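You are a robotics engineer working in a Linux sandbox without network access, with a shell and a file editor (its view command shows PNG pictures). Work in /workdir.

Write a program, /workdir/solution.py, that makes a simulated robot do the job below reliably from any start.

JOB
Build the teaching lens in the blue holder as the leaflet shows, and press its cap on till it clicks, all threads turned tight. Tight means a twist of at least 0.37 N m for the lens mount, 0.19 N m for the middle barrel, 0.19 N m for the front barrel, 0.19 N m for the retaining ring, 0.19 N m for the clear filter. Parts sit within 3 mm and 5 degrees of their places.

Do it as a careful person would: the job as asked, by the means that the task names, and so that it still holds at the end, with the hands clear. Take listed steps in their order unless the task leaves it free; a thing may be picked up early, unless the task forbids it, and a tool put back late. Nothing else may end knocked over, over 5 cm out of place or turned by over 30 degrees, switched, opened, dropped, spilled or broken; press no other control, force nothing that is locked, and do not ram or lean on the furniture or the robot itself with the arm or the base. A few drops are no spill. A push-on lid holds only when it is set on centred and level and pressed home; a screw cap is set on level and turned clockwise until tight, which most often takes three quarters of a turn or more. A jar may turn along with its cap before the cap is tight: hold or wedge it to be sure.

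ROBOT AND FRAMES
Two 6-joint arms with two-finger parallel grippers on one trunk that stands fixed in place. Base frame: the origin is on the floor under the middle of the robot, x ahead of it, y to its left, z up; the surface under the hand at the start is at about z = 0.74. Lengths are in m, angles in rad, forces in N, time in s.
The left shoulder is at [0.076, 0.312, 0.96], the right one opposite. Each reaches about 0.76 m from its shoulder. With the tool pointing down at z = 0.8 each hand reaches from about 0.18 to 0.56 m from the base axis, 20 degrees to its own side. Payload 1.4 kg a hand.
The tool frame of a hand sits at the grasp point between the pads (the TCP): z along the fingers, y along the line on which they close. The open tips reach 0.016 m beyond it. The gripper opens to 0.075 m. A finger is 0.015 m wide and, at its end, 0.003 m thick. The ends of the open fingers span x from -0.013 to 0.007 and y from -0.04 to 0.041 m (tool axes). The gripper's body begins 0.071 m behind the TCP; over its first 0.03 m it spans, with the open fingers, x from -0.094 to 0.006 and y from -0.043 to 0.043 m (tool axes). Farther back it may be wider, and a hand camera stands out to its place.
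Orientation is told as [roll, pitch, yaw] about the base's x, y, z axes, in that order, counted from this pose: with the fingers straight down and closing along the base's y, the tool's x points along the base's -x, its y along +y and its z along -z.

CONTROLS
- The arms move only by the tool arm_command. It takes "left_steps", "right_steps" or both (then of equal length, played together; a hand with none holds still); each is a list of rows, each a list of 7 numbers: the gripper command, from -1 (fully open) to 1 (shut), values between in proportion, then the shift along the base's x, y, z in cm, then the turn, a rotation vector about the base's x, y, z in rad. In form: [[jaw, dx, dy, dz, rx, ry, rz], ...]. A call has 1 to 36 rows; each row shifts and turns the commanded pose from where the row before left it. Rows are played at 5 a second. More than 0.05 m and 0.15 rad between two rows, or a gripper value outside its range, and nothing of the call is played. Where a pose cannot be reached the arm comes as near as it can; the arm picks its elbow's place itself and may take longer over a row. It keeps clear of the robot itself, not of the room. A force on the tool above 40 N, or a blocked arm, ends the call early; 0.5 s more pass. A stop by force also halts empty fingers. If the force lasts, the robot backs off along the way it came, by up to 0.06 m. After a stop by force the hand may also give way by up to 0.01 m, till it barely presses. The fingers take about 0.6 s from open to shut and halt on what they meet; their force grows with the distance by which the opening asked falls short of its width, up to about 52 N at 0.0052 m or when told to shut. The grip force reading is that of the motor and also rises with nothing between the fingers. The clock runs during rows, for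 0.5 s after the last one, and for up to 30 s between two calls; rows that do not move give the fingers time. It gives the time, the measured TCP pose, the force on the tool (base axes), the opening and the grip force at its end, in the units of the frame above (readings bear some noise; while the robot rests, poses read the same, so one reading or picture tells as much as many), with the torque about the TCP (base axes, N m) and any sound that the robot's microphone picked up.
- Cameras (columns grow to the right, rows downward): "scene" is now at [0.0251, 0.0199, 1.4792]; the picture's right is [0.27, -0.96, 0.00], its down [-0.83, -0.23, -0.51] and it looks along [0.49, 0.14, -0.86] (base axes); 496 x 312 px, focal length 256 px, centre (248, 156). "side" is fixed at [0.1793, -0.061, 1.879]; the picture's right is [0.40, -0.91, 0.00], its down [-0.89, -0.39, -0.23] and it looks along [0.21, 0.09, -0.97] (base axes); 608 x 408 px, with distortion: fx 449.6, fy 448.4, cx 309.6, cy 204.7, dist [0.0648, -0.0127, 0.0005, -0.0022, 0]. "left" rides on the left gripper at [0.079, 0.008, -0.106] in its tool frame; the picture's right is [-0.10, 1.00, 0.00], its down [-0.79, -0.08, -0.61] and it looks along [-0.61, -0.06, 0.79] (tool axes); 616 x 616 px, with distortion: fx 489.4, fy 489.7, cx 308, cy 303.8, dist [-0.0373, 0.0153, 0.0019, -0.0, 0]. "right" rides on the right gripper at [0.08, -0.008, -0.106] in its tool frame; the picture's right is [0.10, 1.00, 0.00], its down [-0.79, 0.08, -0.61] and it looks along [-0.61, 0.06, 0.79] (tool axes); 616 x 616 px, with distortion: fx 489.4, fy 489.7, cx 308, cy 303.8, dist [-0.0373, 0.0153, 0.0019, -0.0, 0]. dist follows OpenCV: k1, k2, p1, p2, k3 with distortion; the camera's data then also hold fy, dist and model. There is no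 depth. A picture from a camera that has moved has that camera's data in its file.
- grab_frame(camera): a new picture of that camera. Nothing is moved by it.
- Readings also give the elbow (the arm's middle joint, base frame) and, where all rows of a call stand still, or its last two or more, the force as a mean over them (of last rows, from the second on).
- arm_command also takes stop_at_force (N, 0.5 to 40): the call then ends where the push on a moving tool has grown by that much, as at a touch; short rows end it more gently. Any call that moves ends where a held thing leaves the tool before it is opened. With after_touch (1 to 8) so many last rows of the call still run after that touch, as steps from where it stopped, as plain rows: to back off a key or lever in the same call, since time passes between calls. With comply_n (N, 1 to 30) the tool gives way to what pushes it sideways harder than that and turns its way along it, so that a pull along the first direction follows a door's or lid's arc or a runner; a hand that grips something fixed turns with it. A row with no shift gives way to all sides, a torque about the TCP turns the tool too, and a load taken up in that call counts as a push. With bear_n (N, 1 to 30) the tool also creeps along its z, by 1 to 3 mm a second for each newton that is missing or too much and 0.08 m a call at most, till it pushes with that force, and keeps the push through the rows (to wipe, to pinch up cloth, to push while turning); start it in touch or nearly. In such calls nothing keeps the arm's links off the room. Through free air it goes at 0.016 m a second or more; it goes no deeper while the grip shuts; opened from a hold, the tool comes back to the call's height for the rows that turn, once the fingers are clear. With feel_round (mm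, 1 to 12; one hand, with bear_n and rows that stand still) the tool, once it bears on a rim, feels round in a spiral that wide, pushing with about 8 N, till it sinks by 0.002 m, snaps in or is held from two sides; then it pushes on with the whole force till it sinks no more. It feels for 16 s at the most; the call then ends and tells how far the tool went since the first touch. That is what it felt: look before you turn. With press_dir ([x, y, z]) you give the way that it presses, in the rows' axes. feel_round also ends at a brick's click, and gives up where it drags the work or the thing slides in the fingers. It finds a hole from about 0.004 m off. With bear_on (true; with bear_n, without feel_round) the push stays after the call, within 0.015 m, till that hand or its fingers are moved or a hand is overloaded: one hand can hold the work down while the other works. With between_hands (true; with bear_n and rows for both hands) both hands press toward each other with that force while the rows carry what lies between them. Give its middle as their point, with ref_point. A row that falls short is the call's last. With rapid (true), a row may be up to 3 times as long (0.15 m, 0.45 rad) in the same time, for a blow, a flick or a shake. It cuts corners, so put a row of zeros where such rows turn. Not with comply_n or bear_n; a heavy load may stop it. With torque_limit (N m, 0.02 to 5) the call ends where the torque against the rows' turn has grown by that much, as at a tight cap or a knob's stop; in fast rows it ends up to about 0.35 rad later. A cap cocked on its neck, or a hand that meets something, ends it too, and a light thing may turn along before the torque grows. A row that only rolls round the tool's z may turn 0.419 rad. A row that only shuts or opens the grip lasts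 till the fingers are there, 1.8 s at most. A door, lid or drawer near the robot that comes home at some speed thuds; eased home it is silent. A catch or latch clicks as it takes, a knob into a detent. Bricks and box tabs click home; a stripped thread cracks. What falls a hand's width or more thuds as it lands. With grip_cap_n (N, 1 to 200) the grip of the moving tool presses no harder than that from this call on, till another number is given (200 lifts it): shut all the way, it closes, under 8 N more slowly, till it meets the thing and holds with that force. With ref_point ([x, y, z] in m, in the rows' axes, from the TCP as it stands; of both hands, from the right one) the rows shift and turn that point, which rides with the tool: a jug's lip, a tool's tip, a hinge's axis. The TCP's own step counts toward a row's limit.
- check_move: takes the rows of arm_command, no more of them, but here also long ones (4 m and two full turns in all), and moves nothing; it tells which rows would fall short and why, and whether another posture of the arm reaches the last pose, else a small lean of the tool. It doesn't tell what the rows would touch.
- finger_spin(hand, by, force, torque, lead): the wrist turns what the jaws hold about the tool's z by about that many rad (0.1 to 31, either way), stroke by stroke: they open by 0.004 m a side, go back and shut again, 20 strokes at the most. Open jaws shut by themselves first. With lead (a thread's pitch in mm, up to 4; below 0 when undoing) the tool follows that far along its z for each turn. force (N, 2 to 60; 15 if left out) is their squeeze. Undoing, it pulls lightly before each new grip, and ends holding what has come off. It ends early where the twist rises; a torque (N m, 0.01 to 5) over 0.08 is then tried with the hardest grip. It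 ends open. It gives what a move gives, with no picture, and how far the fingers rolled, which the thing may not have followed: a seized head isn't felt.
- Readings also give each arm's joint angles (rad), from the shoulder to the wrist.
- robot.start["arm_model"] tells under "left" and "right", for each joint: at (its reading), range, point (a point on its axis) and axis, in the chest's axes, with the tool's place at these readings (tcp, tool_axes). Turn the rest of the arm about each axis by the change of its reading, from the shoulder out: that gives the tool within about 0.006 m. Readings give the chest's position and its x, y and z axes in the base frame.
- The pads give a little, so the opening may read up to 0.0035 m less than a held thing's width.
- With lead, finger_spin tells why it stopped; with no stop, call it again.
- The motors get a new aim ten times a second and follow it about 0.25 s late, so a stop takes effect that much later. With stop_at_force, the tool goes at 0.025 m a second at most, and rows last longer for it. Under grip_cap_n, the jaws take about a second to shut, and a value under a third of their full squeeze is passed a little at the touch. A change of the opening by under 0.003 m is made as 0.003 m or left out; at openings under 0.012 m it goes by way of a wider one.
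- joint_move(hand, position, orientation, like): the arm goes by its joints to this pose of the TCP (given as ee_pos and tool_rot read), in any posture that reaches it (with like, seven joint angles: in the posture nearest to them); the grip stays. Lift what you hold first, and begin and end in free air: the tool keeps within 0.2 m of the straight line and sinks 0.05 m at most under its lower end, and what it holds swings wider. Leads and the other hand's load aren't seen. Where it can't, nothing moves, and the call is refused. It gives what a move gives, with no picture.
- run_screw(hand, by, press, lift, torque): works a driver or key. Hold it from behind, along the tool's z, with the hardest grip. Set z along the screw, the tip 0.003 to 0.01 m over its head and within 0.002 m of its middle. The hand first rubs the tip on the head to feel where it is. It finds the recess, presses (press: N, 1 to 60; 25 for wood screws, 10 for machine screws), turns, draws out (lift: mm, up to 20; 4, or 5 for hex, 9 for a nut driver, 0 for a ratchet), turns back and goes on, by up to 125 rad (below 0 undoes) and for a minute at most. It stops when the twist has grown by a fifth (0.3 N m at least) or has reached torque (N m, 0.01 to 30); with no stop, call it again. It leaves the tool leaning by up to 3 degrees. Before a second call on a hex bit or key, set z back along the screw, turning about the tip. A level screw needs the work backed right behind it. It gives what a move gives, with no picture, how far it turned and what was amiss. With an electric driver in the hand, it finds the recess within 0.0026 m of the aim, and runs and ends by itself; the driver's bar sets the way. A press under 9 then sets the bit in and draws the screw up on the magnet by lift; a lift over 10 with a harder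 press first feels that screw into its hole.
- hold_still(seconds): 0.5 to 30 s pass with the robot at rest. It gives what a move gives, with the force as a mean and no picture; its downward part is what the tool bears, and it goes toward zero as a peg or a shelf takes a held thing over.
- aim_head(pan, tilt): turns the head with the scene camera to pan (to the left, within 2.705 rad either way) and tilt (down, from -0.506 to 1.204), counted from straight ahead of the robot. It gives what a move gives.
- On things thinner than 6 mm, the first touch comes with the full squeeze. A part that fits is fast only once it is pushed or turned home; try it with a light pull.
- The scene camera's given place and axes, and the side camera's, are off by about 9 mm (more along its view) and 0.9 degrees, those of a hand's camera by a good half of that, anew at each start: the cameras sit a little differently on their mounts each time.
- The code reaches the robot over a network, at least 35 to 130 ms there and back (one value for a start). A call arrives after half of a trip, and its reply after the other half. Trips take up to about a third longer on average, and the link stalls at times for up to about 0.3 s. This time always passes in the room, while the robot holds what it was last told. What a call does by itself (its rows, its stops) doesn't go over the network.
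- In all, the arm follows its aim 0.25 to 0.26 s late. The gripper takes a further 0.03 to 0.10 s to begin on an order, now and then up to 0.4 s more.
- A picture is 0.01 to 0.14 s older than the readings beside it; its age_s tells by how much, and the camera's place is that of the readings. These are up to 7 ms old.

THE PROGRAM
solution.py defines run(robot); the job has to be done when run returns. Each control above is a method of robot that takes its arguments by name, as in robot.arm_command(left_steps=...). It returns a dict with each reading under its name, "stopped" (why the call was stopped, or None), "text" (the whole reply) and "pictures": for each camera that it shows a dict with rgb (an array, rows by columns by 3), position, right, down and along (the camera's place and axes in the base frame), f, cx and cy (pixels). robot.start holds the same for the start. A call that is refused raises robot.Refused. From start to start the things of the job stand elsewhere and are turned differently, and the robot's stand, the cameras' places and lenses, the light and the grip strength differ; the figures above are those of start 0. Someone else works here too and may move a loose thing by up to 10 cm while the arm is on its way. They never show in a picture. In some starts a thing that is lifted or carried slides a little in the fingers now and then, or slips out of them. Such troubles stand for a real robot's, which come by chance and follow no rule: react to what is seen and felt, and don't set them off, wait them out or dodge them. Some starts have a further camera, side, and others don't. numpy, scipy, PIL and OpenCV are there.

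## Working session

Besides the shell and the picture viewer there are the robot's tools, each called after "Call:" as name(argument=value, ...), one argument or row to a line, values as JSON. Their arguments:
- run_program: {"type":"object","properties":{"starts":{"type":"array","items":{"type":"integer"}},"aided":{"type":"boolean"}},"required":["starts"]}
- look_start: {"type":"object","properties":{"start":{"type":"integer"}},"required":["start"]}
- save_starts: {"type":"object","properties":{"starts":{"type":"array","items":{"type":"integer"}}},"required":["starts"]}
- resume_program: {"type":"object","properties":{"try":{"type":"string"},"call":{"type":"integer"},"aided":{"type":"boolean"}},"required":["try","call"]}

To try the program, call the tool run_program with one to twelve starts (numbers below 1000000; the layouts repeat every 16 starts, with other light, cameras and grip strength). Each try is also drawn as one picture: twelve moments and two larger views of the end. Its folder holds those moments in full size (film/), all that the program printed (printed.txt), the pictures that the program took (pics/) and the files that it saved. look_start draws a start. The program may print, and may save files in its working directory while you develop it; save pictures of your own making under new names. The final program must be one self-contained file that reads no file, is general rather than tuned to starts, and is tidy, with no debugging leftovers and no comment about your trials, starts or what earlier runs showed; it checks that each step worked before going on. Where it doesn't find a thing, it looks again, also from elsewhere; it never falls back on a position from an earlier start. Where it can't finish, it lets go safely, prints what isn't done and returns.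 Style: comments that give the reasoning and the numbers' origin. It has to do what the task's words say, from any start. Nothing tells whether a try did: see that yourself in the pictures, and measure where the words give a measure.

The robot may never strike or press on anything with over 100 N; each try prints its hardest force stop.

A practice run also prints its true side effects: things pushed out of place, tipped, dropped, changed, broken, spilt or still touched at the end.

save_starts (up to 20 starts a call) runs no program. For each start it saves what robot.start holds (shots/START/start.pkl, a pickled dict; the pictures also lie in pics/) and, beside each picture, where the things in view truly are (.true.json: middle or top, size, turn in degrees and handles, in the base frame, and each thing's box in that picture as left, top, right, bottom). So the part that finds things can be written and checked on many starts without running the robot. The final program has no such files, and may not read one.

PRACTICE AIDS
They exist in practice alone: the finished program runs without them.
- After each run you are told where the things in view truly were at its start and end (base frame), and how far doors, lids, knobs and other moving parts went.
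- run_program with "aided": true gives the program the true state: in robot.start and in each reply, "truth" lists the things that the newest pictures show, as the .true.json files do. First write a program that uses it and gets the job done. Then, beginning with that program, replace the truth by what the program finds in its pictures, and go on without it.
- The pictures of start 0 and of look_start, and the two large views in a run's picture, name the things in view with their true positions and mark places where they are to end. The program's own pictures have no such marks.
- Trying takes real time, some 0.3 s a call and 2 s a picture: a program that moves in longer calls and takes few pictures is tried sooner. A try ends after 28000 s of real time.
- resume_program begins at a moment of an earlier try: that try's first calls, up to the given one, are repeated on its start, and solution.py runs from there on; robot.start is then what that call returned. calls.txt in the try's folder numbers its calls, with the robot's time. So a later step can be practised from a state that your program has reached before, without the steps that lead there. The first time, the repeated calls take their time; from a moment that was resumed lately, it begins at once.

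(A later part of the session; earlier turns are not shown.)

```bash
        view = self.picture(hand)
        self.measure_load(hand, view)
        self.look(hand, view)
        hand.go(*hand.pose_to_hold(spot + UP * 0.012, yaw))
        if self.lower(hand, spot, yaw, 0.0) > 0.005:
            raise Trouble(f"something is in the way of the {part.name}")
        self.rig.put(part, hand.held()[0], 0.002)
        self.loose[part] = 0.5
        hand.let_go()
        p, R = hand.pose()
        hand.go(p + UP * rise, R, step=0.02)

    def relay(self, part):
        """Moves a part to a free spot that is handy for the left arm. False if there is no way to."""
        for _, yaw, tilt, side in self.relay_grips(part, self.posts([part])):
            hand = self.hands[side]
            if self.free_spot(hand, part, tilt):
                say('relay', part.name, side, '%.2f %.2f' % (yaw, tilt))  # DEV
                if self.pick(hand, part, yaw, tilt):
                    self.put_aside(hand)
                return True
        return False

    def put_aside(self, hand):
        R = hand.pose_to_hold(np.zeros(3), 0.0)[1]
        spot = self.free_spot(hand, hand.load, math.acos(-R[2, 2]))
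        if spot is None:
            raise Trouble(f"no room to set the {hand.load.name} down")
        self.set_down(hand, *spot)

    def make_room(self):
        """Moves away, while that can still be done, the parts that the growing lens would shut in."""
        for part in KIT[len(self.built) + 1:]:
            for _ in range(3):
                if part not in self.loose or norm(self.rig.place(part) - self.rig.place(HOLDER)) > 0.3:
                    break
                posts = self.posts(KIT[:KIT.index(part) + 1], lens_height(part))
                if any(self.best_grip(hand, part, self.rig.place(part), RELAY_TILTS, posts, 0.006)
                       for hand in self.hands.values()) or not self.relay(part):
                    break

    def fetch(self, part):
        """Gets the part into the left hand: as it stands, else by way of a free spot, else after
        moving a neighbour that is in the way."""
        left = self.hands["left"]
        for _ in range(10):
            if part not in self.loose:
                self.search(part)
            foot = self.rig.place(part)
            grip = self.best_grip(left, part, foot, self.building_tilts(part), self.posts([part]))
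            say('fetch', part.name, foot, grip and np.round(grip, 2))  # DEV
            if grip:
                if self.pick(left, part, *grip[1:]):
                    return
            elif not self.relay(part):
                near = sorted(set(self.loose) - {part}, key=lambda other: norm(self.rig.place(other) - foot))
                if not any(self.relay_grips(part, self.posts([part, other])) and self.relay(other) for other in near[:3]):
                    break
        raise Trouble(f"the {part.name} could not be taken")


EOF
cat > src/j_job.py <<'EOF'
# ----------------------------------------------------------------------------------------------
# Building the lens
# ----------------------------------------------------------------------------------------------

class Job(Handler):
    def look_at_work(self, hand):
        """One picture shows both the held part and the lens, so their offset is free of the arm's errors."""
        view = self.picture(hand)
        self.measure_load(hand, view)
        self.look(hand, view)
        say('    held', ((hand.held()[0] - self.rig.place(HOLDER)) * 1e3).round(1)); truly(self, hand.load.name)  # DEV

    def insert(self, hand):
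        """Brings the held part down onto its seat, or onto the start of its thread."""
        part, rig = hand.load, self.rig
        yaw = bearing(hand.side, rig.place(HOLDER)) + (0.6 if part.fit == "thread" else 0)
        above = max(self.stack.height, FLOOR - TABLE) + 0.014
        self.travel(hand, *hand.pose_to_hold(rig.place(HOLDER) + UP * above, yaw))
        self.look_at_work(hand)
        for _ in range(4):
            for _ in range(3):
                p, R = hand.pose_to_hold(rig.place(HOLDER) + UP * (self.stack.height + 0.007), yaw)
                hand.go(p, R)
                hand.settle(p, R, hand.grasp[0], tries=2)
                self.look_at_work(hand)
                if norm((hand.held()[0] - rig.place(HOLDER))[:2]) < 0.0015:
                    break
            checkpoint(self, 'hover ' + part.name)  # DEV
            base = rig.place(HOLDER)
            for radius in (0.002, 0.004, 0.006, None):
                z = self.lower(hand, base, yaw, part.entry)
                if z < part.rest + 0.0025:
                    return
                if radius:  # It stands on a rim: rub it round in a small circle till it finds the bore.
                    circle = [base + UP * (z - 0.002) + heading(a) * radius for a in np.linspace(0, 2 * math.pi, 10)]
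                    hand.move([hand.pose_to_hold(foot, yaw) for foot in circle], push=2.0)
            self.look_at_work(hand)
            hand.bias = np.zeros(6)
        raise Trouble(f"the {part.name} does not go in")

    def swung(self, p, R, angle, step):
        """Poses that turn a pose about the lens's axis."""
        base, n = self.rig.place(HOLDER), max(1, math.ceil(abs(angle) / step))
        turns = [turn(angle * k / n) for k in range(1, n + 1)]
        return [(base + T @ (p - base), T @ R) for T in turns]

    def swing_range(self, hand, part, tilt):
        """The yaws between which the hand can turn a part on the lens."""
        base = self.rig.place(HOLDER)
        ends = []
        for step in (-0.1, 0.1):
            yaw = bearing(hand.side, base)
            for _ in range(12):
                if not hand.reaches(*grip_pose(part, base + UP * (part.rest + 0.003), yaw + step, tilt), 0.6):
                    break
                yaw += step
            ends.append(yaw)
        return ends

    def regrip(self, hand, part, z, yaw, tilt):
        """Lets go, swings the open fingers round to this yaw and grips again, with the part's foot at z."""
        hand.let_go()
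        foot, now = self.rig.place(HOLDER) + UP * z, yaw_of(hand.pose()[1])
        p, R = grip_pose(part, foot + UP * 0.002, now, tilt)
        hand.move([(p, R)] + self.swung(p, R, yaw - now, 0.14))
        hand.settle(*grip_pose(part, foot, yaw, tilt), within=0.0008)
        hand.grip(part, foot)

    def screw(self, hand, part):
        """Turns the part in, stroke by stroke, and tightens it."""
        tilt = self.building_tilts(part)[0]
        low, high = self.swing_range(hand, part, tilt)
        turned = 0.0
        while turned < part.turns * 2 * math.pi + 5:
            p, R = hand.pose()
            hand.bias[2:] = 0
            # A firmer push on the first stroke makes the thread catch.
            stopped = hand.play(self.swung(p, R, low - yaw_of(R), 0.1), push=1.0 if turned else 3.0, torque_limit=0.4)
            turned += yaw_of(R) - yaw_of(hand.pose()[1])
            z = part.seat + (part.rest - part.seat) * max(0.0, 1 - turned / (part.turns * 2 * math.pi))
            say('    turned %.2f' % turned, ((hand.held()[0] - self.rig.place(HOLDER)) * 1e3).round(1))  # DEV
            if stopped or hand.read("ft_torque")[2] > 0.25:
                self.regrip(hand, part, z, (low + high) / 2 + 0.3, tilt)
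                if self.tighten(hand, part):
                    return
                turned += 0.6
            self.regrip(hand, part, z, high, tilt)
        raise Trouble(f"the thread of the {part.name} does not catch")

    def tighten(self, hand, part):
        """Twists in small steps up to 0.2 N m more than is asked (the reading is good to 0.05 N m,
        and the fingers slip only at over 1 N m). False if the part just turns on."""
        for pose in self.swung(*hand.pose(), -0.6, 0.03):
            hand.move([pose] * 3, push=1.0)
            if hand.read("ft_torque")[2] > max(part.torque + 0.2, 0.5):
                return True
        return False

    def press(self, hand):
        """Presses the cap harder and harder till it clicks; push fits take 30 N at the most."""
        p, R = hand.pose()
        for force in np.arange(5.0, 36.0, 3.0):
            if "click" in self.heard:
                return
            hand.move([(p, R)] * 3, push=force)
            say('    press', force, ((hand.held()[0] - self.rig.place(HOLDER)) * 1e3).round(1))  # DEV
        if "click" not in self.heard:
            raise Trouble("the cap does not click")

    def withdraw(self, hand, part):
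        """Lifts the open hand off the lens and returns the part's height and lean as seen from there."""
        p, R = hand.pose()
        top = TABLE + max(self.stack.height, part.rest + part.shape.height)
        hand.bias = np.zeros(6)
        hand.go(np.r_[p[:2], max(top + 0.035, 0.82)], R, step=0.015)
        view = self.picture(hand)
        self.look(hand, view)
        truly(self, part.name)  # DEV
        return self.height_on_lens(hand, view, part)

    def add(self, part):
        hand = self.hands["left"]
        self.make_room()
        self.fetch(part)
        self.heard = ""
        self.insert(hand)
        if part.fit == "thread":
            self.screw(hand, part)
        elif part.fit == "snap":
            self.press(hand)
        hand.let_go()
        found = self.withdraw(hand, part)
        if found is None or abs(found[0] - part.seat) > 0.0025 or found[1] > 0.07:
            say('NOT SEATED', part.name, found)  # DEV
            pass
        self.built.append(part)
        self.stack = self.stack.carrying(part.shape, part.seat)
        checkpoint(self, 'built ' + part.name)  # DEV

    def build(self):
        if not self.loose:
            self.survey()
            checkpoint(self, 'surveyed')  # DEV
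        for part in KIT[len(self.built):]:
            self.add(part)
        self.travel(self.hands["left"], *PARK["left"])


EOF
python3 - <<'EOF'
s=open('src/e_hand.py').read()
a=s.index('    def play(');b=s.index('    def held(')
s=s[:a]+'''    def play(self, poses, push=0.0, **options):
        """Plays these true poses, one a row, pressing down with push newtons: each joint is asked
        on by as much as it yields to that force. Returns why the arm stopped early, or None."""
        steps, (p0, R0) = [], self.command
        q0 = inverse(self.side, p0, R0)
        for p, R in poses:
            q = self.rig.motors_for(self.side, p, R)
            if q is None:
                raise Trouble(f"the {self.side} hand can't reach {p.round(3)}")
            chain = Chain(self.side, q)
            chain = Chain(self.side, q - chain.jacobian(chain.p)[2] * push / STIFFNESS)
            p, R = chain.p + self.bias[:3], rot(self.bias[3:]) @ chain.R
            # Joints that go faster than 0.15 rad a row leave the arm swaying when the call ends.
            steps += line(p0, R0, p, R, 0.048, 0.145, 1 if q0 is None else np.abs(q - q0).max() / 0.15)
            p0, R0, q0 = p, R, q
        while steps:
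            batch, steps = [self.command] + steps[:36], steps[36:]
            rows = [[self.jaw, *(100 * (b[0] - a[0])), *rotvec(b[1] @ a[1].T)] for a, b in zip(batch, batch[1:])]
            self.command, why = batch[-1], self.send(rows, **options)
            if why:
                self.job.resync()
                return why
        return None

    def move(self, poses, push=0.0):
        why = self.play(poses, push)
        if why:
            raise Trouble(why)

    def go(self, p, R, step=0.012):
        self.move(line(*self.pose(), p, R, step, 0.12) + [(p, R)])

    def settle(self, p, R, point=np.zeros(3), within=0.0004, tries=3):
        """Goes to a pose nearby and corrects the command till this point of the tool rests in place."""
        if norm(self.pose()[0] - p) > 0.003:
            self.move([(p, R)] * 2)
        for _ in range(tries):
            now, axes = self.pose()
            miss, lean = p + R @ point - now - axes @ point, rotvec(R @ axes.T)
            if norm(miss[:2]) < within and abs(miss[2]) < 2 * within + 0.0004 and norm(lean) < 20 * within:
                return
            self.bias += 0.8 * np.r_[miss - np.cross(lean, R @ point), lean]
            self.move([(p, R)] * 2)

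    def set_jaws(self, opening):
        self.jaw = jaw_command(opening)
        if self.send([[self.jaw, 0, 0, 0, 0, 0, 0]]):
            self.job.resync()

    def grip(self, part, foot):
        """Shuts the fingers on an upright part; on rubber only by 2.5 mm, or it would go oval."""
        self.set_jaws(2 * part.wall - 0.0025 if part.soft else 0)
        p, R = self.pose()
        self.load, self.grasp = part, (R.T @ (foot - p), R[2])
        if abs(self.read("opening") - 2 * part.wall) > 0.005:
            raise Trouble(f"the fingers did not shut on the {part.name} as they should")

    def let_go(self):
        """Takes the push off, so that the hand does not spring, and opens the fingers."""
        self.bias = np.zeros(6)
        self.play([self.pose()] * 2)
        self.set_jaws(jaw_gap(self.load))
        self.load = None

'''+s[b:]
s=s.replace('''        return self.job.call("arm_command", **{f"{self.side}_steps": [[float(v) for v in row] for row in rows]},
                             **options)
''','''        """Returns why these rows were not played to their end, or None."""
        reply = self.job.call("arm_command", **{f"{self.side}_steps": [[float(v) for v in row] for row in rows]},
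                              **options)
        return reply["stopped"] or next((key for key in reply if "out of reach" in key), None)
''')
s=s.replace('''def line(p0, R0, p1, R1, step, angle):''','''def jaw_command(opening):
    return 1 - 2 * opening / WIDE_OPEN


def jaw_gap(part):
    """The opening with which to come at a part: 6.5 mm to spare on either side."""
    return min(WIDE_OPEN, 2 * part.wall + 0.013)


def line(p0, R0, p1, R1, step, angle, count=1):''').replace('norm(w) / angle)))','norm(w) / angle, count)))')
open('src/e_hand.py','w').write(s)
s=open('src/h_planner.py').read()
s=s.replace('''def jaw_gap(part):
    return min(WIDE_OPEN, 2 * part.wall + 0.013)


''','')
open('src/h_planner.py','w').write(s)
s=open('src/g_bench.py').read()
s=s.replace('''    def picture(self, hand):''','''    def resync(self):
        """A stop sets the commands of both arms to their measured poses."""
        for hand in self.hands.values():
            hand.command, hand.bias = hand.reading(), np.zeros(6)

    def picture(self, hand):''')
open('src/g_bench.py','w').write(s)
s=open('src/c_vision.py').read()
s=s.replace('''    cancels light and colour cast: log ratios of green, of red to green and of green to blue."""''','''    cancels light and colour cast: log ratios of green, of red to green, of green to blue, and of
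    green in the middle of the top. The table is the brighter half of what lies around."""''')
a=s.index('    centre, bands = corners');b=s.index('def on_table')
s=s[:a]+'''    centre, top = corners.mean(0), view.project(foot + axis * shape.height)
    middle = top + np.vstack([(outline - centre) * scale for scale in (0.15, 0.3)])
    samples = []
    for pixels in (centre + (outline - centre) * 0.93, centre + (outline - centre) * 1.25, middle):
        columns, rows = pixels[view.shows(pixels)].round().astype(int).T
        if len(rows) < 5:
            return np.full(4, 9.0)
        samples.append(view.smooth[rows, columns] + 8)
    wall, around, middle = samples
    table = np.median(around[around[:, 1] >= np.median(around[:, 1])], 0)
    red, green, blue = np.log(np.median(wall, 0) / table)
    return np.array([green, red - green, green - blue, math.log(np.median(middle[:, 1]) / table[1])])


def has_colour(part, view, foot, axis):
    """Metal and glass mirror their surroundings, so brightness counts for less than hue."""
    return norm(np.nan_to_num(tone(part.shape, view, foot, axis) - part.colour) * [1, 1.8, 2.2, 0.6]) < 0.85


def in_work_area(place):
    return WORK_X[0] < place[0] < WORK_X[1] and WORK_Y[0] < place[1] < WORK_Y[1]


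'''+s[b:]
s=s.replace('''    x, y, _ = eye + axes @ foot
    return foot if norm(foot) < 0.47 and WORK_X[0] < x < WORK_X[1] and WORK_Y[0] < y < WORK_Y[1] else None''','''    return foot if norm(foot) < 0.45 and in_work_area(eye + axes @ foot) else None''')
s=s.replace('int(0.03 * view.f[0] / norm(foot))','int(0.036 * view.f[0] / norm(foot))').replace('peak < 0.3','peak < 0.22').replace('36, 1, -1','30, 1, -1')
open('src/c_vision.py','w').write(s)
EOF
cat > src/b_kit.py <<'EOF'
# ----------------------------------------------------------------------------------------------
# The kit
# ----------------------------------------------------------------------------------------------

class Shape:
    """A turned part, in mm above its foot. rings: solid rings (inner r, outer r, z0, z1), which
    hide what lies behind them. edges: what shows as a line in a picture, circles (r, z) and the
    outlines of cylinders (r, z0, z1)."""

    def __init__(self, rings, edges, warp=np.eye(3)):
        self.rings, self.edges, self.warp = np.array(rings, float), list(edges), warp
        self.radius, self.height = self.rings[:, 1].max() * MM, self.rings[:, 3].max() * MM

    def carrying(self, other, z):
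        """This shape with another one standing on its axis at the height z."""
        z /= MM
        raised = [(e[0], *(h + z for h in e[1:])) for e in other.edges]
        return Shape(np.vstack([self.rings, other.rings + [0, 0, z, z]]), self.edges + raised)

    def squashed(self, direction, scale):
        """This shape made narrower along a direction (in the frame in which it is looked for)."""
        return Shape(self.rings, self.edges, np.eye(3) - (1 - scale) * np.outer(direction, direction))


class Part:
    """Heights of the part's foot above the table (mm): seat, when it is home; rest, when it is set
    on but not yet turned or pressed; entry, where its bore or spigot begins to guide it. wall: the
    radius at which it is gripped. tip: how high above its foot the fingers end, so that they stay
    clear of the parts below."""

    def __init__(self, name, colour, shape, fit="loose", seat=0, rest=None, entry=0, wall=0, tip=0,
                 turns=0, torque=0, soft=False):
        self.name, self.colour, self.shape = name, np.array(colour), shape
        self.fit, self.turns, self.torque, self.soft = fit, turns, torque, soft
        self.seat, self.rest, self.entry = seat * MM, (rest or seat) * MM, entry * MM
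        self.wall, self.tip = wall * MM, tip * MM


# Colours of the wall, as tone() gives them, and the brightness of the middle. What shows in the
# middle of an open ring depends on the view.
BLACK, GREY, GOLD, RED = (-1.6, 0, 0), (-0.45, 0, 0), (-0.8, 0.15, 0.5), (-1.5, 0.9, 0)
DARK, CLEAR, OPEN = (-1.7,), (-0.2,), (np.nan,)

HOLDER = Part("holder", (), Shape(
    [(-1, 43.8, 0, 13.9), (20.4, 43.8, 13.9, 19.1), (20.4, 40.9, 19.1, 22), (20.4, 28.2, 22, 24)],
    [(43.8, -1.4), (43.8, 19.1), (40.9, 22), (28.25, 23.9), (20.45, 23.9), (19.6, 13.9),
     (28.25, 22), (43.8, 3.5, 18)]))

# In the leaflet's order. The sizes are measured from close pictures of the parts.
KIT = [
    Part("lens mount", GREY + OPEN, Shape(
        [(13, 20, 0, 6), (13, 27, 6, 10), (15.2, 23, 10, 27), (15.2, 20.3, 27, 34), (13, 16, 10, 20)],
        [(15.2, 32.9), (19.35, 33.9), (22.95, 26.9), (22.95, 10), (26.95, 10), (26.95, 6), (13, 20),
         (22.95, 11, 26), (20.45, 28, 32)]),
        "thread", seat=18, rest=19, entry=24, wall=23, tip=13, turns=0.2, torque=0.37),
    Part("small lens cell", GOLD + DARK, Shape(
        [(12.8, 14.8, 0, 24), (-1, 13, 0, 21)],
        [(14.8, 23.5), (12.8, 24), (14.8, 0.3), (14.8, 1.3, 23)]),
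        seat=38, entry=52, wall=14.8, tip=15),
    Part("aperture ring", BLACK + OPEN, Shape(
        [(23.3, 28, 0, 17.5)],
        [(27.85, 17.4), (23.25, 17.4), (28, 0.3), (23.25, 1), (27.85, 1.3, 16.4)]),
        seat=28, entry=45, wall=28, tip=4),
    Part("middle barrel", GREY + OPEN, Shape(
        [(20.8, 28, 0, 8.5), (20.8, 24.3, 8.5, 12.5), (12.9, 24.3, 12.5, 29.8), (18.2, 24.3, 29.8, 33.4),
         (18.2, 22.2, 33.4, 40)],
        [(18.15, 39.3), (21.35, 40.3), (24.3, 33.4), (24.3, 8.6), (28, 8.6), (28.1, 1.1), (12.9, 29.8),
         (12.9, 12.5), (24.2, 9.6, 32.4), (22.2, 34.4, 38.3)]),
        "thread", seat=46, rest=49, entry=52, wall=24.3, tip=17, turns=3, torque=0.19),
    Part("iris unit", RED + OPEN, Shape(
        [(14.2, 17.9, 0, 18), (-1, 15, 0, 12)],
        [(17.9, 18), (14.15, 18.2), (17.8, 0.7), (17.8, 1.4, 17.2)]),
        seat=76, entry=86, wall=17.8, tip=11),
    Part("flat lens cell", GREY + DARK, Shape(
        [(15.3, 17.7, 3, 15), (-1, 15.5, 0, 12)],
        [(17.15, 15.2), (15.25, 15.2), (17.85, 3.1), (17.85, 3.3, 14.2)]),
        seat=91, entry=94, wall=17.8, tip=4.5),
    Part("focus ring", BLACK + OPEN, Shape(
        [(24.9, 28.3, 0, 24)],
        [(28.4, 24.1), (24.9, 24.1), (27.9, 0.1), (25.1, 0.6), (28.9, 6, 23)]),
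        seat=55, entry=81, wall=28.9, tip=8, soft=True),
    Part("front barrel", GREY + OPEN, Shape(
        [(23, 28.8, 0, 17), (15.9, 28.8, 17, 32), (21.3, 28.8, 32, 38), (21.3, 25.9, 38, 43.8)],
        [(21.3, 42.8), (24.95, 43.8), (28.85, 37.9), (28.85, 0.1), (15.9, 31.9), (15.9, 17), (25.95, 38.1),
         (21.3, 31.9), (28.85, 1.1, 36)]),
        "thread", seat=80, rest=83, entry=89, wall=28.8, tip=20, turns=3, torque=0.19),
    Part("large lens cell", GOLD + DARK, Shape(
        [(18.8, 20.8, 0, 20), (-1, 19, 0, 17)],
        [(20.8, 19.5), (18.85, 19.9), (20.8, 0.3), (20.8, 1.1, 19)]),
        seat=112, entry=124, wall=20.8, tip=12.5),
    Part("retaining ring", BLACK + OPEN, Shape(
        [(26.5, 28.8, 0, 22), (18.9, 26.5, 9, 17)],
        [(28.75, 21.9), (26.5, 21.9), (28.75, 0), (18.85, 16.9), (19.35, 9), (28.85, 15.9), (28.85, 14.1),
         (28.75, 1, 21)]),
        "thread", seat=118, rest=121, entry=125, wall=28.8, tip=6, turns=3, torque=0.19),
    Part("clear filter", GREY + CLEAR, Shape(
        [(24.9, 27.7, 2.5, 10), (23.1, 26, 0, 3.9)],
        [(27.6, 10.4), (24.85, 9.9), (27.45, 2.2), (23.1, 3.9), (27.8, 3.5, 9.4)]),
        "thread", seat=138, rest=139, entry=141, wall=27.8, tip=4.5, turns=2, torque=0.19),
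    Part("front cap", BLACK + DARK, Shape(
        [(-1, 28.2, 3.5, 11.5), (-1, 24.5, 0, 3.5)],
        [(28, 11), (28.15, 3.1), (28.45, 4.1, 10)]),
        "snap", seat=145, rest=147, entry=148, wall=28.4, tip=4.5),
]
THINGS = [HOLDER] + KIT


EOF
sed -i 's/"thread", seat=80, rest=83, entry=89/"thread", seat=80, rest=83, entry=99/' src/b_kit.py
cat > dev/main.py <<'EOF'


def run(robot):
    harness(robot, Job.build, RESUME)
EOF
echo "RESUME = None" > dev/res.py; ./build.sh dev/res.py dev/main.py
cd dev; cat > t40.py <<'EOF'
# replays the recorded surveys through look/scan
from off import *
def work(run):
    log,m,truth,start=open_run(run);job=Job(Fake(start));rig=job.rig;txt=[];tones=[]
    lib.say=lambda *a:txt.append(' '.join(map(str,a)))
    pics=[(i,e) for i,e in enumerate(log) if e['name']=='grab_frame' and e['k']['camera']!='scene']
    j0,_,_=at(run,log,m,start,pics[0][1]['n']);rig.put(HOLDER,j0.rig.place(HOLDER),0.015)
    t0=time.time()
    for side in ('left','right'):
        mine=[(i,e) for i,e in pics if e['k']['camera']==side];hand=job.hands[side];count=0
        for k,(i,e) in enumerate(mine):
            pic=load_pic(run,m[e['n']]);job.last=log[i-1]['r'];job.robot.grab_frame=lambda camera:{'pictures':{camera:pic}}
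            view=job.picture(hand);txt.append('#%d %s'%(e['n'],side))
            if k<len(mine)-(12 if side=='left' else 9):
                if not count: rig.reset(rig.first[side]+rig.MOUNT,*measure_mount(side,[view]))
                seen=job.look(hand,view,only=[HOLDER])
                if seen: count+=1;job.look(hand,view,seen)
            else:
                for p,f in job.scan(hand,view).items():
                    if p is not HOLDER and f.share>0.9:
                        job.block_hand(hand,view);tones.append((p.name,tone(p.shape,view,f.foot,f.axis)))
    err={p.name:(round(norm(rig.place(p)[:2]-truth[p.name]['centre'][:2])*1e3),round(job.loose.get(p,-1),2)) for p in KIT}
    A=np.array([rig.place(p)[:2] for p in KIT if err[p.name][0]<40]);B=np.array([truth[p.name]['centre'][:2] for p in KIT if err[p.name][0]<40]);A-=A.mean(0);B-=B.mean(0);u,_,v=np.linalg.svd(A.T@B);res=np.linalg.norm(A@u@v-B,axis=1).max()
    return run,err,txt,tones,res,time.time()-t0
if __name__=='__main__':
    from multiprocessing import Pool
    cv2.setNumThreads(1)
    R=Pool(2).map(work,SURVEYS[::int(sys.argv[1])]);pickle.dump(R,open('t40.pkl','wb'))
    for run,err,txt,tones,res,t in R: print(run,'%.0fs rigid res %.1f'%(t,res*1e3),'max',max(v[0] for v in err.values()),{k:v for k,v in err.items() if v[0]>30 or v[1]<0.55},'NEW',sum('NEW' in l for l in txt),'MISS',sum('MISS' in l for l in txt))
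    for p in KIT:
        a=np.array([t for r in R for n,t in r[3] if n==p.name]);print('%-16s'%p.name,np.median(a,0).round(2),a.min(0).round(2),a.max(0).round(2))
EOF
export OMP_NUM_THREADS=1 OPENBLAS_NUM_THREADS=1; time python3 t40.py 1
```

```text
020_start100 38s rigid res 1.0 max 11 {} NEW 15 MISS 4
020_start101 41s rigid res 1.9 max 477 {'small lens cell': (477, -1)} NEW 11 MISS 0
020_start102 38s rigid res 1.5 max 14 {} NEW 13 MISS 0
020_start103 35s rigid res 2.3 max 16 {'clear filter': (12, 0.0)} NEW 13 MISS 1
020_start96 43s rigid res 0.8 max 15 {} NEW 12 MISS 0
020_start97 44s rigid res 1.9 max 10 {} NEW 13 MISS 1
020_start98 52s rigid res 0.8 max 8 {} NEW 12 MISS 0
020_start99 39s rigid res 13.1 max 20 {'clear filter': (20, 0.44)} NEW 16 MISS 6
021_start104 42s rigid res 1.2 max 12 {} NEW 14 MISS 1
021_start105 38s rigid res 2.8 max 427 {'focus ring': (427, 0.67), 'retaining ring': (4, -1)} NEW 16 MISS 5
021_start106 43s rigid res 1.7 max 510 {'flat lens cell': (510, 0.0)} NEW 13 MISS 2
021_start107 48s rigid res 26.1 max 31 {'small lens cell': (31, 0.76), 'flat lens cell': (22, 0.0), 'front barrel': (24, 0.0), 'retaining ring': (19, 0.0), 'clear filter': (20, 0.52), 'front cap': (18, 0.0)} NEW 23 MISS 16
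021_start108 35s rigid res 0.9 max 18 {} NEW 13 MISS 2
021_start109 45s rigid res 1.2 max 6 {} NEW 14 MISS 0
021_start110 40s rigid res 0.8 max 22 {} NEW 14 MISS 3
021_start111 42s rigid res 1.5 max 481 {'small lens cell': (404, -1), 'front barrel': (199, 0.0), 'retaining ring': (481, -1)} NEW 12 MISS 3
lens mount       [-0.57 -0.01 -0.03 -0.54] [-0.92 -0.02 -0.05 -1.09] [ 0.25  0.02  0.01 -0.16]
small lens cell  [-0.71  0.14  0.44 -1.79] [-0.91  0.04  0.28 -2.  ] [ 0.08  0.19  0.53 -0.63]
aperture ring    [-1.48 -0.   -0.03 -0.25] [-1.77 -0.03 -0.06 -0.48] [-1.03  0.02  0.01 -0.19]
middle barrel    [-0.42 -0.01 -0.03 -0.67] [-0.71 -0.03 -0.05 -1.48] [ 0.05  0.01  0.04 -0.43]
iris unit        [-1.43  0.94  0.04 -1.65] [-1.73  0.72  0.01 -2.47] [-0.86  1.11  0.12 -0.75]
flat lens cell   [-0.37 -0.01 -0.03 -1.76] [-1.03 -0.14 -0.24 -2.09] [ 0.06  0.04  0.02 -0.32]
focus ring       [-1.6  -0.   -0.02 -0.48] [-1.86 -0.03 -0.05 -1.94] [-1.2   0.04  0.03 -0.3 ]
front barrel     [-0.21  0.01  0.02 -0.94] [-0.71  0.    0.01 -1.9 ] [-0.04  0.04  0.06 -0.65]
large lens cell  [-0.74  0.16  0.49 -1.84] [-0.97  0.11  0.32 -2.14] [-0.29  0.19  0.63 -0.99]
retaining ring   [-1.75  0.   -0.02 -0.91] [-1.88 -0.05 -0.05 -2.05] [-1.32  0.05  0.07 -0.31]
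clear filter     [-0.43 -0.01 -0.02 -0.17] [-0.57 -0.03 -0.05 -0.29] [0.18 0.04 0.01 0.04]
front cap        [-1.55  0.   -0.02 -1.54] [-1.62 -0.02 -0.05 -1.85] [-1.17  0.03  0.01 -1.13]
real	5m43.935s
user	10m17.184s
sys	0m1.221s
```

```bash
cd /workdir; cat build.sh; wc -l src/*.py dev/*.py; cat src/a_geometry.py src/b_kit.py
```

```text
#!/bin/bash
# usage: build.sh [experiment file]
cd /workdir
cat src/[a-z]_*.py > dev/lib.py; cat dev/devtools.py >> dev/lib.py
cat dev/lib.py "$@" > solution.py
python3 -m py_compile solution.py
   148 src/a_geometry.py
   107 src/b_kit.py
   347 src/c_vision.py
   129 src/d_rig.py
   139 src/e_hand.py
    65 src/f_plan.py
   149 src/g_bench.py
   159 src/h_planner.py
   196 src/i_handler.py
   148 src/j_job.py
    88 dev/devtools.py
    25 dev/e2.py
    17 dev/e3.py
    19 dev/e4.py
    25 dev/e5.py
    10 dev/e6.py
     9 dev/e7.py
    40 dev/fing.py
    82 dev/kin.py
  1675 dev/lib.py
     4 dev/main.py
    15 dev/models0.py
    15 dev/models1.py
     8 dev/mont.py
    24 dev/off.py
    17 dev/pics.py
    23 dev/refine.py
     1 dev/res.py
    27 dev/t1.py
    36 dev/t10.py
    41 dev/t11.py
    19 dev/t12.py
    19 dev/t13.py
    20 dev/t14.py
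    11 dev/t15.py
    17 dev/t16.py
    11 dev/t17.py
    11 dev/t18.py
    25 dev/t2.py
    15 dev/t20.py
     8 dev/t21.py
    16 dev/t3.py
    36 dev/t30.py
     7 dev/t31.py
    26 dev/t32.py
    11 dev/t33.py
    11 dev/t34.py
    11 dev/t35.py
    16 dev/t36.py
     9 dev/t37.py
    29 dev/t38.py
    33 dev/t39.py
    18 dev/t4.py
    31 dev/t40.py
    15 dev/t5.py
     9 dev/t6.py
    44 dev/t7.py
    52 dev/t8.py
    46 dev/t9.py
   105 dev/vis0.py
   114 dev/x0.py
    18 dev/x1.py
    20 dev/x2.py
     9 dev/x3.py
    48 dev/x4.py
    72 dev/x5.py
     8 dev/x6.py
    39 dev/x7.py
    26 dev/x8.py
  4823 total
import math

import cv2
import numpy as np
from scipy.optimize import linear_sum_assignment
from scipy.spatial.transform import Rotation

MM = 1e-3
TABLE = 0.74
WORK_X, WORK_Y = (0.18, 0.82), (-0.62, 0.78)  # this robot's table; the next one has a kit of its own
UP = np.array([0.0, 0.0, 1.0])
SIDES = {"left": 1, "right": -1}

# ----------------------------------------------------------------------------------------------
# Geometry and kinematics
# ----------------------------------------------------------------------------------------------

DOWN = np.diag([-1.0, 1.0, -1.0])  # the tool's axes at roll = pitch = yaw = 0


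def norm(v):
    return float(np.linalg.norm(v))


def skew(v):
    return np.array([[0, -v[2], v[1]], [v[2], 0, -v[0]], [-v[1], v[0], 0]], float)


def rot(v):
    """Rotation matrix of a rotation vector."""
    return cv2.Rodrigues(np.array(v, float))[0]


def rotvec(R):
    return Rotation.from_matrix(R).as_rotvec()


def turn(angle):
    return rot(UP * angle)


def heading(yaw):
    return np.array([math.cos(yaw), math.sin(yaw), 0.0])


def aim(yaw, tilt):
    """Tool axes with level jaws and the fingers leaning by tilt from the vertical toward yaw."""
    return turn(yaw) @ rot([0, -tilt, 0]) @ DOWN


def yaw_of(R):
    return math.atan2(-R[0, 1], R[1, 1])


def between(a, b):
    """Rotation vector that takes the unit vector a to b."""
    w = np.cross(a, b)
    return w * math.atan2(norm(w), a @ b) / max(norm(w), 1e-12)


def frame_of(axis):
    """Some right-handed frame whose z is the given axis."""
    x = np.cross([0, 1.0, 0] if abs(axis[1]) < 0.9 else [1.0, 0, 0], axis)
    x /= norm(x)
    return np.column_stack([x, np.cross(axis, x), axis])


# The figures of robot.start["arm_model"], brought to the posture with the upper arm upright and
# the tool straight down. The two arms are mirror images, 0.3 m to either side.
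HOME_ANGLES = np.array([0, 0, math.pi / 2, math.pi / 2, math.pi / 2, 0])
HOME_POINTS = np.array([[0.06, 0, 0.96], [0.08, 0, 0.96], [0.08, 0, 1.224],
                        [0.325, 0, 1.284], [0.325, 0, 1.21], [0.325, 0, 1.1747]])
HOME_TCP = np.array([0.281, 0, 1.0437])
JOINT_RANGE = np.array([[-2.583, 3.019], [-1.536, 2.059], [0.035, 3.054],
                        [-1.536, 1.536], [0.035, 3.107], [-2.059, 2.059]])
# Rough link masses (joint that carries it, kg, place); only the pattern of the sag matters.
LINK_MASSES = [(1, 1.0, (0.08, 0, 1.1)), (2, 0.9, (0.2, 0, 1.27)),
               (3, 0.4, (0.34, 0, 1.24)), (5, 0.9, (0.325, 0, 1.14))]


def shoulder(side):
    return HOME_POINTS[0] + [0, 0.3 * SIDES[side], 0]


def bearing(side, p):
    """Direction in which the place p lies, seen from that arm's first joint."""
    s = shoulder(side)
    return math.atan2(p[1] - s[1], p[0] - s[0])


class Chain:
    """Forward kinematics: the tool's pose p, R and the joints' points, axes and gravity loads."""

    def __init__(self, side, q):
        s = SIDES[side]
        self.shift = np.array([0, 0.3 * s, 0])
        axes = np.array([[0, 0, -s], [0, 1, 0], [0, 1, 0], [0, 1, 0], [s, 0, 0], [0, 0, s]], float)
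        R, t = np.eye(3), np.zeros(3)
        self.points, self.axes, self.links = np.zeros((6, 3)), np.zeros((6, 3)), []
        for i in range(6):
            point = HOME_POINTS[i] + self.shift
            self.points[i], self.axes[i] = R @ point + t, R @ axes[i]
            step = rot(axes[i] * (q[i] - HOME_ANGLES[i]))
            R, t = R @ step, t + R @ (point - step @ point)
            self.links.append((R, t))
        self.p, self.R = R @ (HOME_TCP + self.shift) + t, R @ DOWN

    def jacobian(self, point):
        return np.vstack([np.cross(self.axes, point - self.points).T, self.axes.T])

    def loads(self):
        torque = np.zeros(6)
        for link, mass, place in LINK_MASSES:
            R, t = self.links[link]
            arm, axes = R @ (place + self.shift) + t - self.points, self.axes
            lever = axes[:, 1] * arm[:, 0] - axes[:, 0] * arm[:, 1]
            torque[:link + 1] += 9.81 * mass * lever[:link + 1]
        return torque


def inverse(side, p, R):
    """Joint angles (elbow up) for a tool pose, or None. The last two axes meet in the wrist point,
    and the three middle joints are parallel, so this has a closed form."""
    s = SIDES[side]
    wrist = p + R @ np.array([-0.044, 0, -0.1663]) - shoulder(side)
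    azimuth = math.atan2(wrist[1], wrist[0])
    M = turn(-azimuth) @ R @ DOWN
    pitch = math.atan2(M[0, 2], M[2, 2])
    x = math.hypot(wrist[0], wrist[1]) - 0.02 + 0.074 * math.sin(pitch)
    z = wrist[2] + 0.074 * math.cos(pitch)
    upper, fore = 0.264, math.hypot(0.245, 0.06)
    cosine = (x * x + z * z - upper ** 2 - fore ** 2) / (2 * upper * fore)
    if abs(cosine) > 1:
        return None
    bend = math.acos(cosine)
    lift = math.atan2(x, z) - math.atan2(fore * math.sin(bend), upper + fore * cosine)
    elbow = bend - math.atan2(0.245, 0.06) + math.pi / 2
    return np.array([-s * azimuth, lift, elbow, pitch - lift - elbow + math.pi,
                     math.pi / 2 - s * math.asin(np.clip(M[1, 2], -1, 1)),
                     s * math.atan2(M[1, 0], M[1, 1])])


def in_range(q, elbow=0.5):
    """The elbow is straight at 0.24 rad; near that, small tool steps need large joint steps."""
    return (q is not None and q[2] > elbow and np.all(q > JOINT_RANGE[:, 0] + 0.04)
            and np.all(q < JOINT_RANGE[:, 1] - 0.04))


# ----------------------------------------------------------------------------------------------
# The kit
# ----------------------------------------------------------------------------------------------

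class Shape:
    """A turned part, in mm above its foot. rings: solid rings (inner r, outer r, z0, z1), which
    hide what lies behind them. edges: what shows as a line in a picture, circles (r, z) and the
    outlines of cylinders (r, z0, z1)."""

    def __init__(self, rings, edges, warp=np.eye(3)):
        self.rings, self.edges, self.warp = np.array(rings, float), list(edges), warp
        self.radius, self.height = self.rings[:, 1].max() * MM, self.rings[:, 3].max() * MM

    def carrying(self, other, z):
        """This shape with another one standing on its axis at the height z."""
        z /= MM
        raised = [(e[0], *(h + z for h in e[1:])) for e in other.edges]
        return Shape(np.vstack([self.rings, other.rings + [0, 0, z, z]]), self.edges + raised)

    def squashed(self, direction, scale):
        """This shape made narrower along a direction (in the frame in which it is looked for)."""
        return Shape(self.rings, self.edges, np.eye(3) - (1 - scale) * np.outer(direction, direction))


class Part:
    """Heights of the part's foot above the table (mm): seat, when it is home; rest, when it is set
    on but not yet turned or pressed; entry, where its bore or spigot begins to guide it. wall: the
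    radius at which it is gripped. tip: how high above its foot the fingers end, so that they stay
    clear of the parts below."""

    def __init__(self, name, colour, shape, fit="loose", seat=0, rest=None, entry=0, wall=0, tip=0,
                 turns=0, torque=0, soft=False):
        self.name, self.colour, self.shape = name, np.array(colour), shape
        self.fit, self.turns, self.torque, self.soft = fit, turns, torque, soft
        self.seat, self.rest, self.entry = seat * MM, (rest or seat) * MM, entry * MM
        self.wall, self.tip = wall * MM, tip * MM


# Colours of the wall, as tone() gives them, and the brightness of the middle. What shows in the
# middle of an open ring depends on the view.
BLACK, GREY, GOLD, RED = (-1.6, 0, 0), (-0.45, 0, 0), (-0.8, 0.15, 0.5), (-1.5, 0.9, 0)
DARK, CLEAR, OPEN = (-1.7,), (-0.2,), (np.nan,)

HOLDER = Part("holder", (), Shape(
    [(-1, 43.8, 0, 13.9), (20.4, 43.8, 13.9, 19.1), (20.4, 40.9, 19.1, 22), (20.4, 28.2, 22, 24)],
    [(43.8, -1.4), (43.8, 19.1), (40.9, 22), (28.25, 23.9), (20.45, 23.9), (19.6, 13.9),
     (28.25, 22), (43.8, 3.5, 18)]))

# In the leaflet's order. The sizes are measured from close pictures of the parts.
KIT = [
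    Part("lens mount", GREY + OPEN, Shape(
        [(13, 20, 0, 6), (13, 27, 6, 10), (15.2, 23, 10, 27), (15.2, 20.3, 27, 34), (13, 16, 10, 20)],
        [(15.2, 32.9), (19.35, 33.9), (22.95, 26.9), (22.95, 10), (26.95, 10), (26.95, 6), (13, 20),
         (22.95, 11, 26), (20.45, 28, 32)]),
        "thread", seat=18, rest=19, entry=24, wall=23, tip=13, turns=0.2, torque=0.37),
    Part("small lens cell", GOLD + DARK, Shape(
        [(12.8, 14.8, 0, 24), (-1, 13, 0, 21)],
        [(14.8, 23.5), (12.8, 24), (14.8, 0.3), (14.8, 1.3, 23)]),
        seat=38, entry=52, wall=14.8, tip=15),
    Part("aperture ring", BLACK + OPEN, Shape(
        [(23.3, 28, 0, 17.5)],
        [(27.85, 17.4), (23.25, 17.4), (28, 0.3), (23.25, 1), (27.85, 1.3, 16.4)]),
        seat=28, entry=45, wall=28, tip=4),
    Part("middle barrel", GREY + OPEN, Shape(
        [(20.8, 28, 0, 8.5), (20.8, 24.3, 8.5, 12.5), (12.9, 24.3, 12.5, 29.8), (18.2, 24.3, 29.8, 33.4),
         (18.2, 22.2, 33.4, 40)],
        [(18.15, 39.3), (21.35, 40.3), (24.3, 33.4), (24.3, 8.6), (28, 8.6), (28.1, 1.1), (12.9, 29.8),
         (12.9, 12.5), (24.2, 9.6, 32.4), (22.2, 34.4, 38.3)]),
        "thread", seat=46, rest=49, entry=52, wall=24.3, tip=17, turns=3, torque=0.19),
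    Part("iris unit", RED + OPEN, Shape(
        [(14.2, 17.9, 0, 18), (-1, 15, 0, 12)],
        [(17.9, 18), (14.15, 18.2), (17.8, 0.7), (17.8, 1.4, 17.2)]),
        seat=76, entry=86, wall=17.8, tip=11),
    Part("flat lens cell", GREY + DARK, Shape(
        [(15.3, 17.7, 3, 15), (-1, 15.5, 0, 12)],
        [(17.15, 15.2), (15.25, 15.2), (17.85, 3.1), (17.85, 3.3, 14.2)]),
        seat=91, entry=94, wall=17.8, tip=4.5),
    Part("focus ring", BLACK + OPEN, Shape(
        [(24.9, 28.3, 0, 24)],
        [(28.4, 24.1), (24.9, 24.1), (27.9, 0.1), (25.1, 0.6), (28.9, 6, 23)]),
        seat=55, entry=81, wall=28.9, tip=8, soft=True),
    Part("front barrel", GREY + OPEN, Shape(
        [(23, 28.8, 0, 17), (15.9, 28.8, 17, 32), (21.3, 28.8, 32, 38), (21.3, 25.9, 38, 43.8)],
        [(21.3, 42.8), (24.95, 43.8), (28.85, 37.9), (28.85, 0.1), (15.9, 31.9), (15.9, 17), (25.95, 38.1),
         (21.3, 31.9), (28.85, 1.1, 36)]),
        "thread", seat=80, rest=83, entry=99, wall=28.8, tip=20, turns=3, torque=0.19),
    Part("large lens cell", GOLD + DARK, Shape(
        [(18.8, 20.8, 0, 20), (-1, 19, 0, 17)],
        [(20.8, 19.5), (18.85, 19.9), (20.8, 0.3), (20.8, 1.1, 19)]),
        seat=112, entry=124, wall=20.8, tip=12.5),
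    Part("retaining ring", BLACK + OPEN, Shape(
        [(26.5, 28.8, 0, 22), (18.9, 26.5, 9, 17)],
        [(28.75, 21.9), (26.5, 21.9), (28.75, 0), (18.85, 16.9), (19.35, 9), (28.85, 15.9), (28.85, 14.1),
         (28.75, 1, 21)]),
        "thread", seat=118, rest=121, entry=125, wall=28.8, tip=6, turns=3, torque=0.19),
    Part("clear filter", GREY + CLEAR, Shape(
        [(24.9, 27.7, 2.5, 10), (23.1, 26, 0, 3.9)],
        [(27.6, 10.4), (24.85, 9.9), (27.45, 2.2), (23.1, 3.9), (27.8, 3.5, 9.4)]),
        "thread", seat=138, rest=139, entry=141, wall=27.8, tip=4.5, turns=2, torque=0.19),
    Part("front cap", BLACK + DARK, Shape(
        [(-1, 28.2, 3.5, 11.5), (-1, 24.5, 0, 3.5)],
        [(28, 11), (28.15, 3.1), (28.45, 4.1, 10)]),
        "snap", seat=145, rest=147, entry=148, wall=28.4, tip=4.5),
]
THINGS = [HOLDER] + KIT
```

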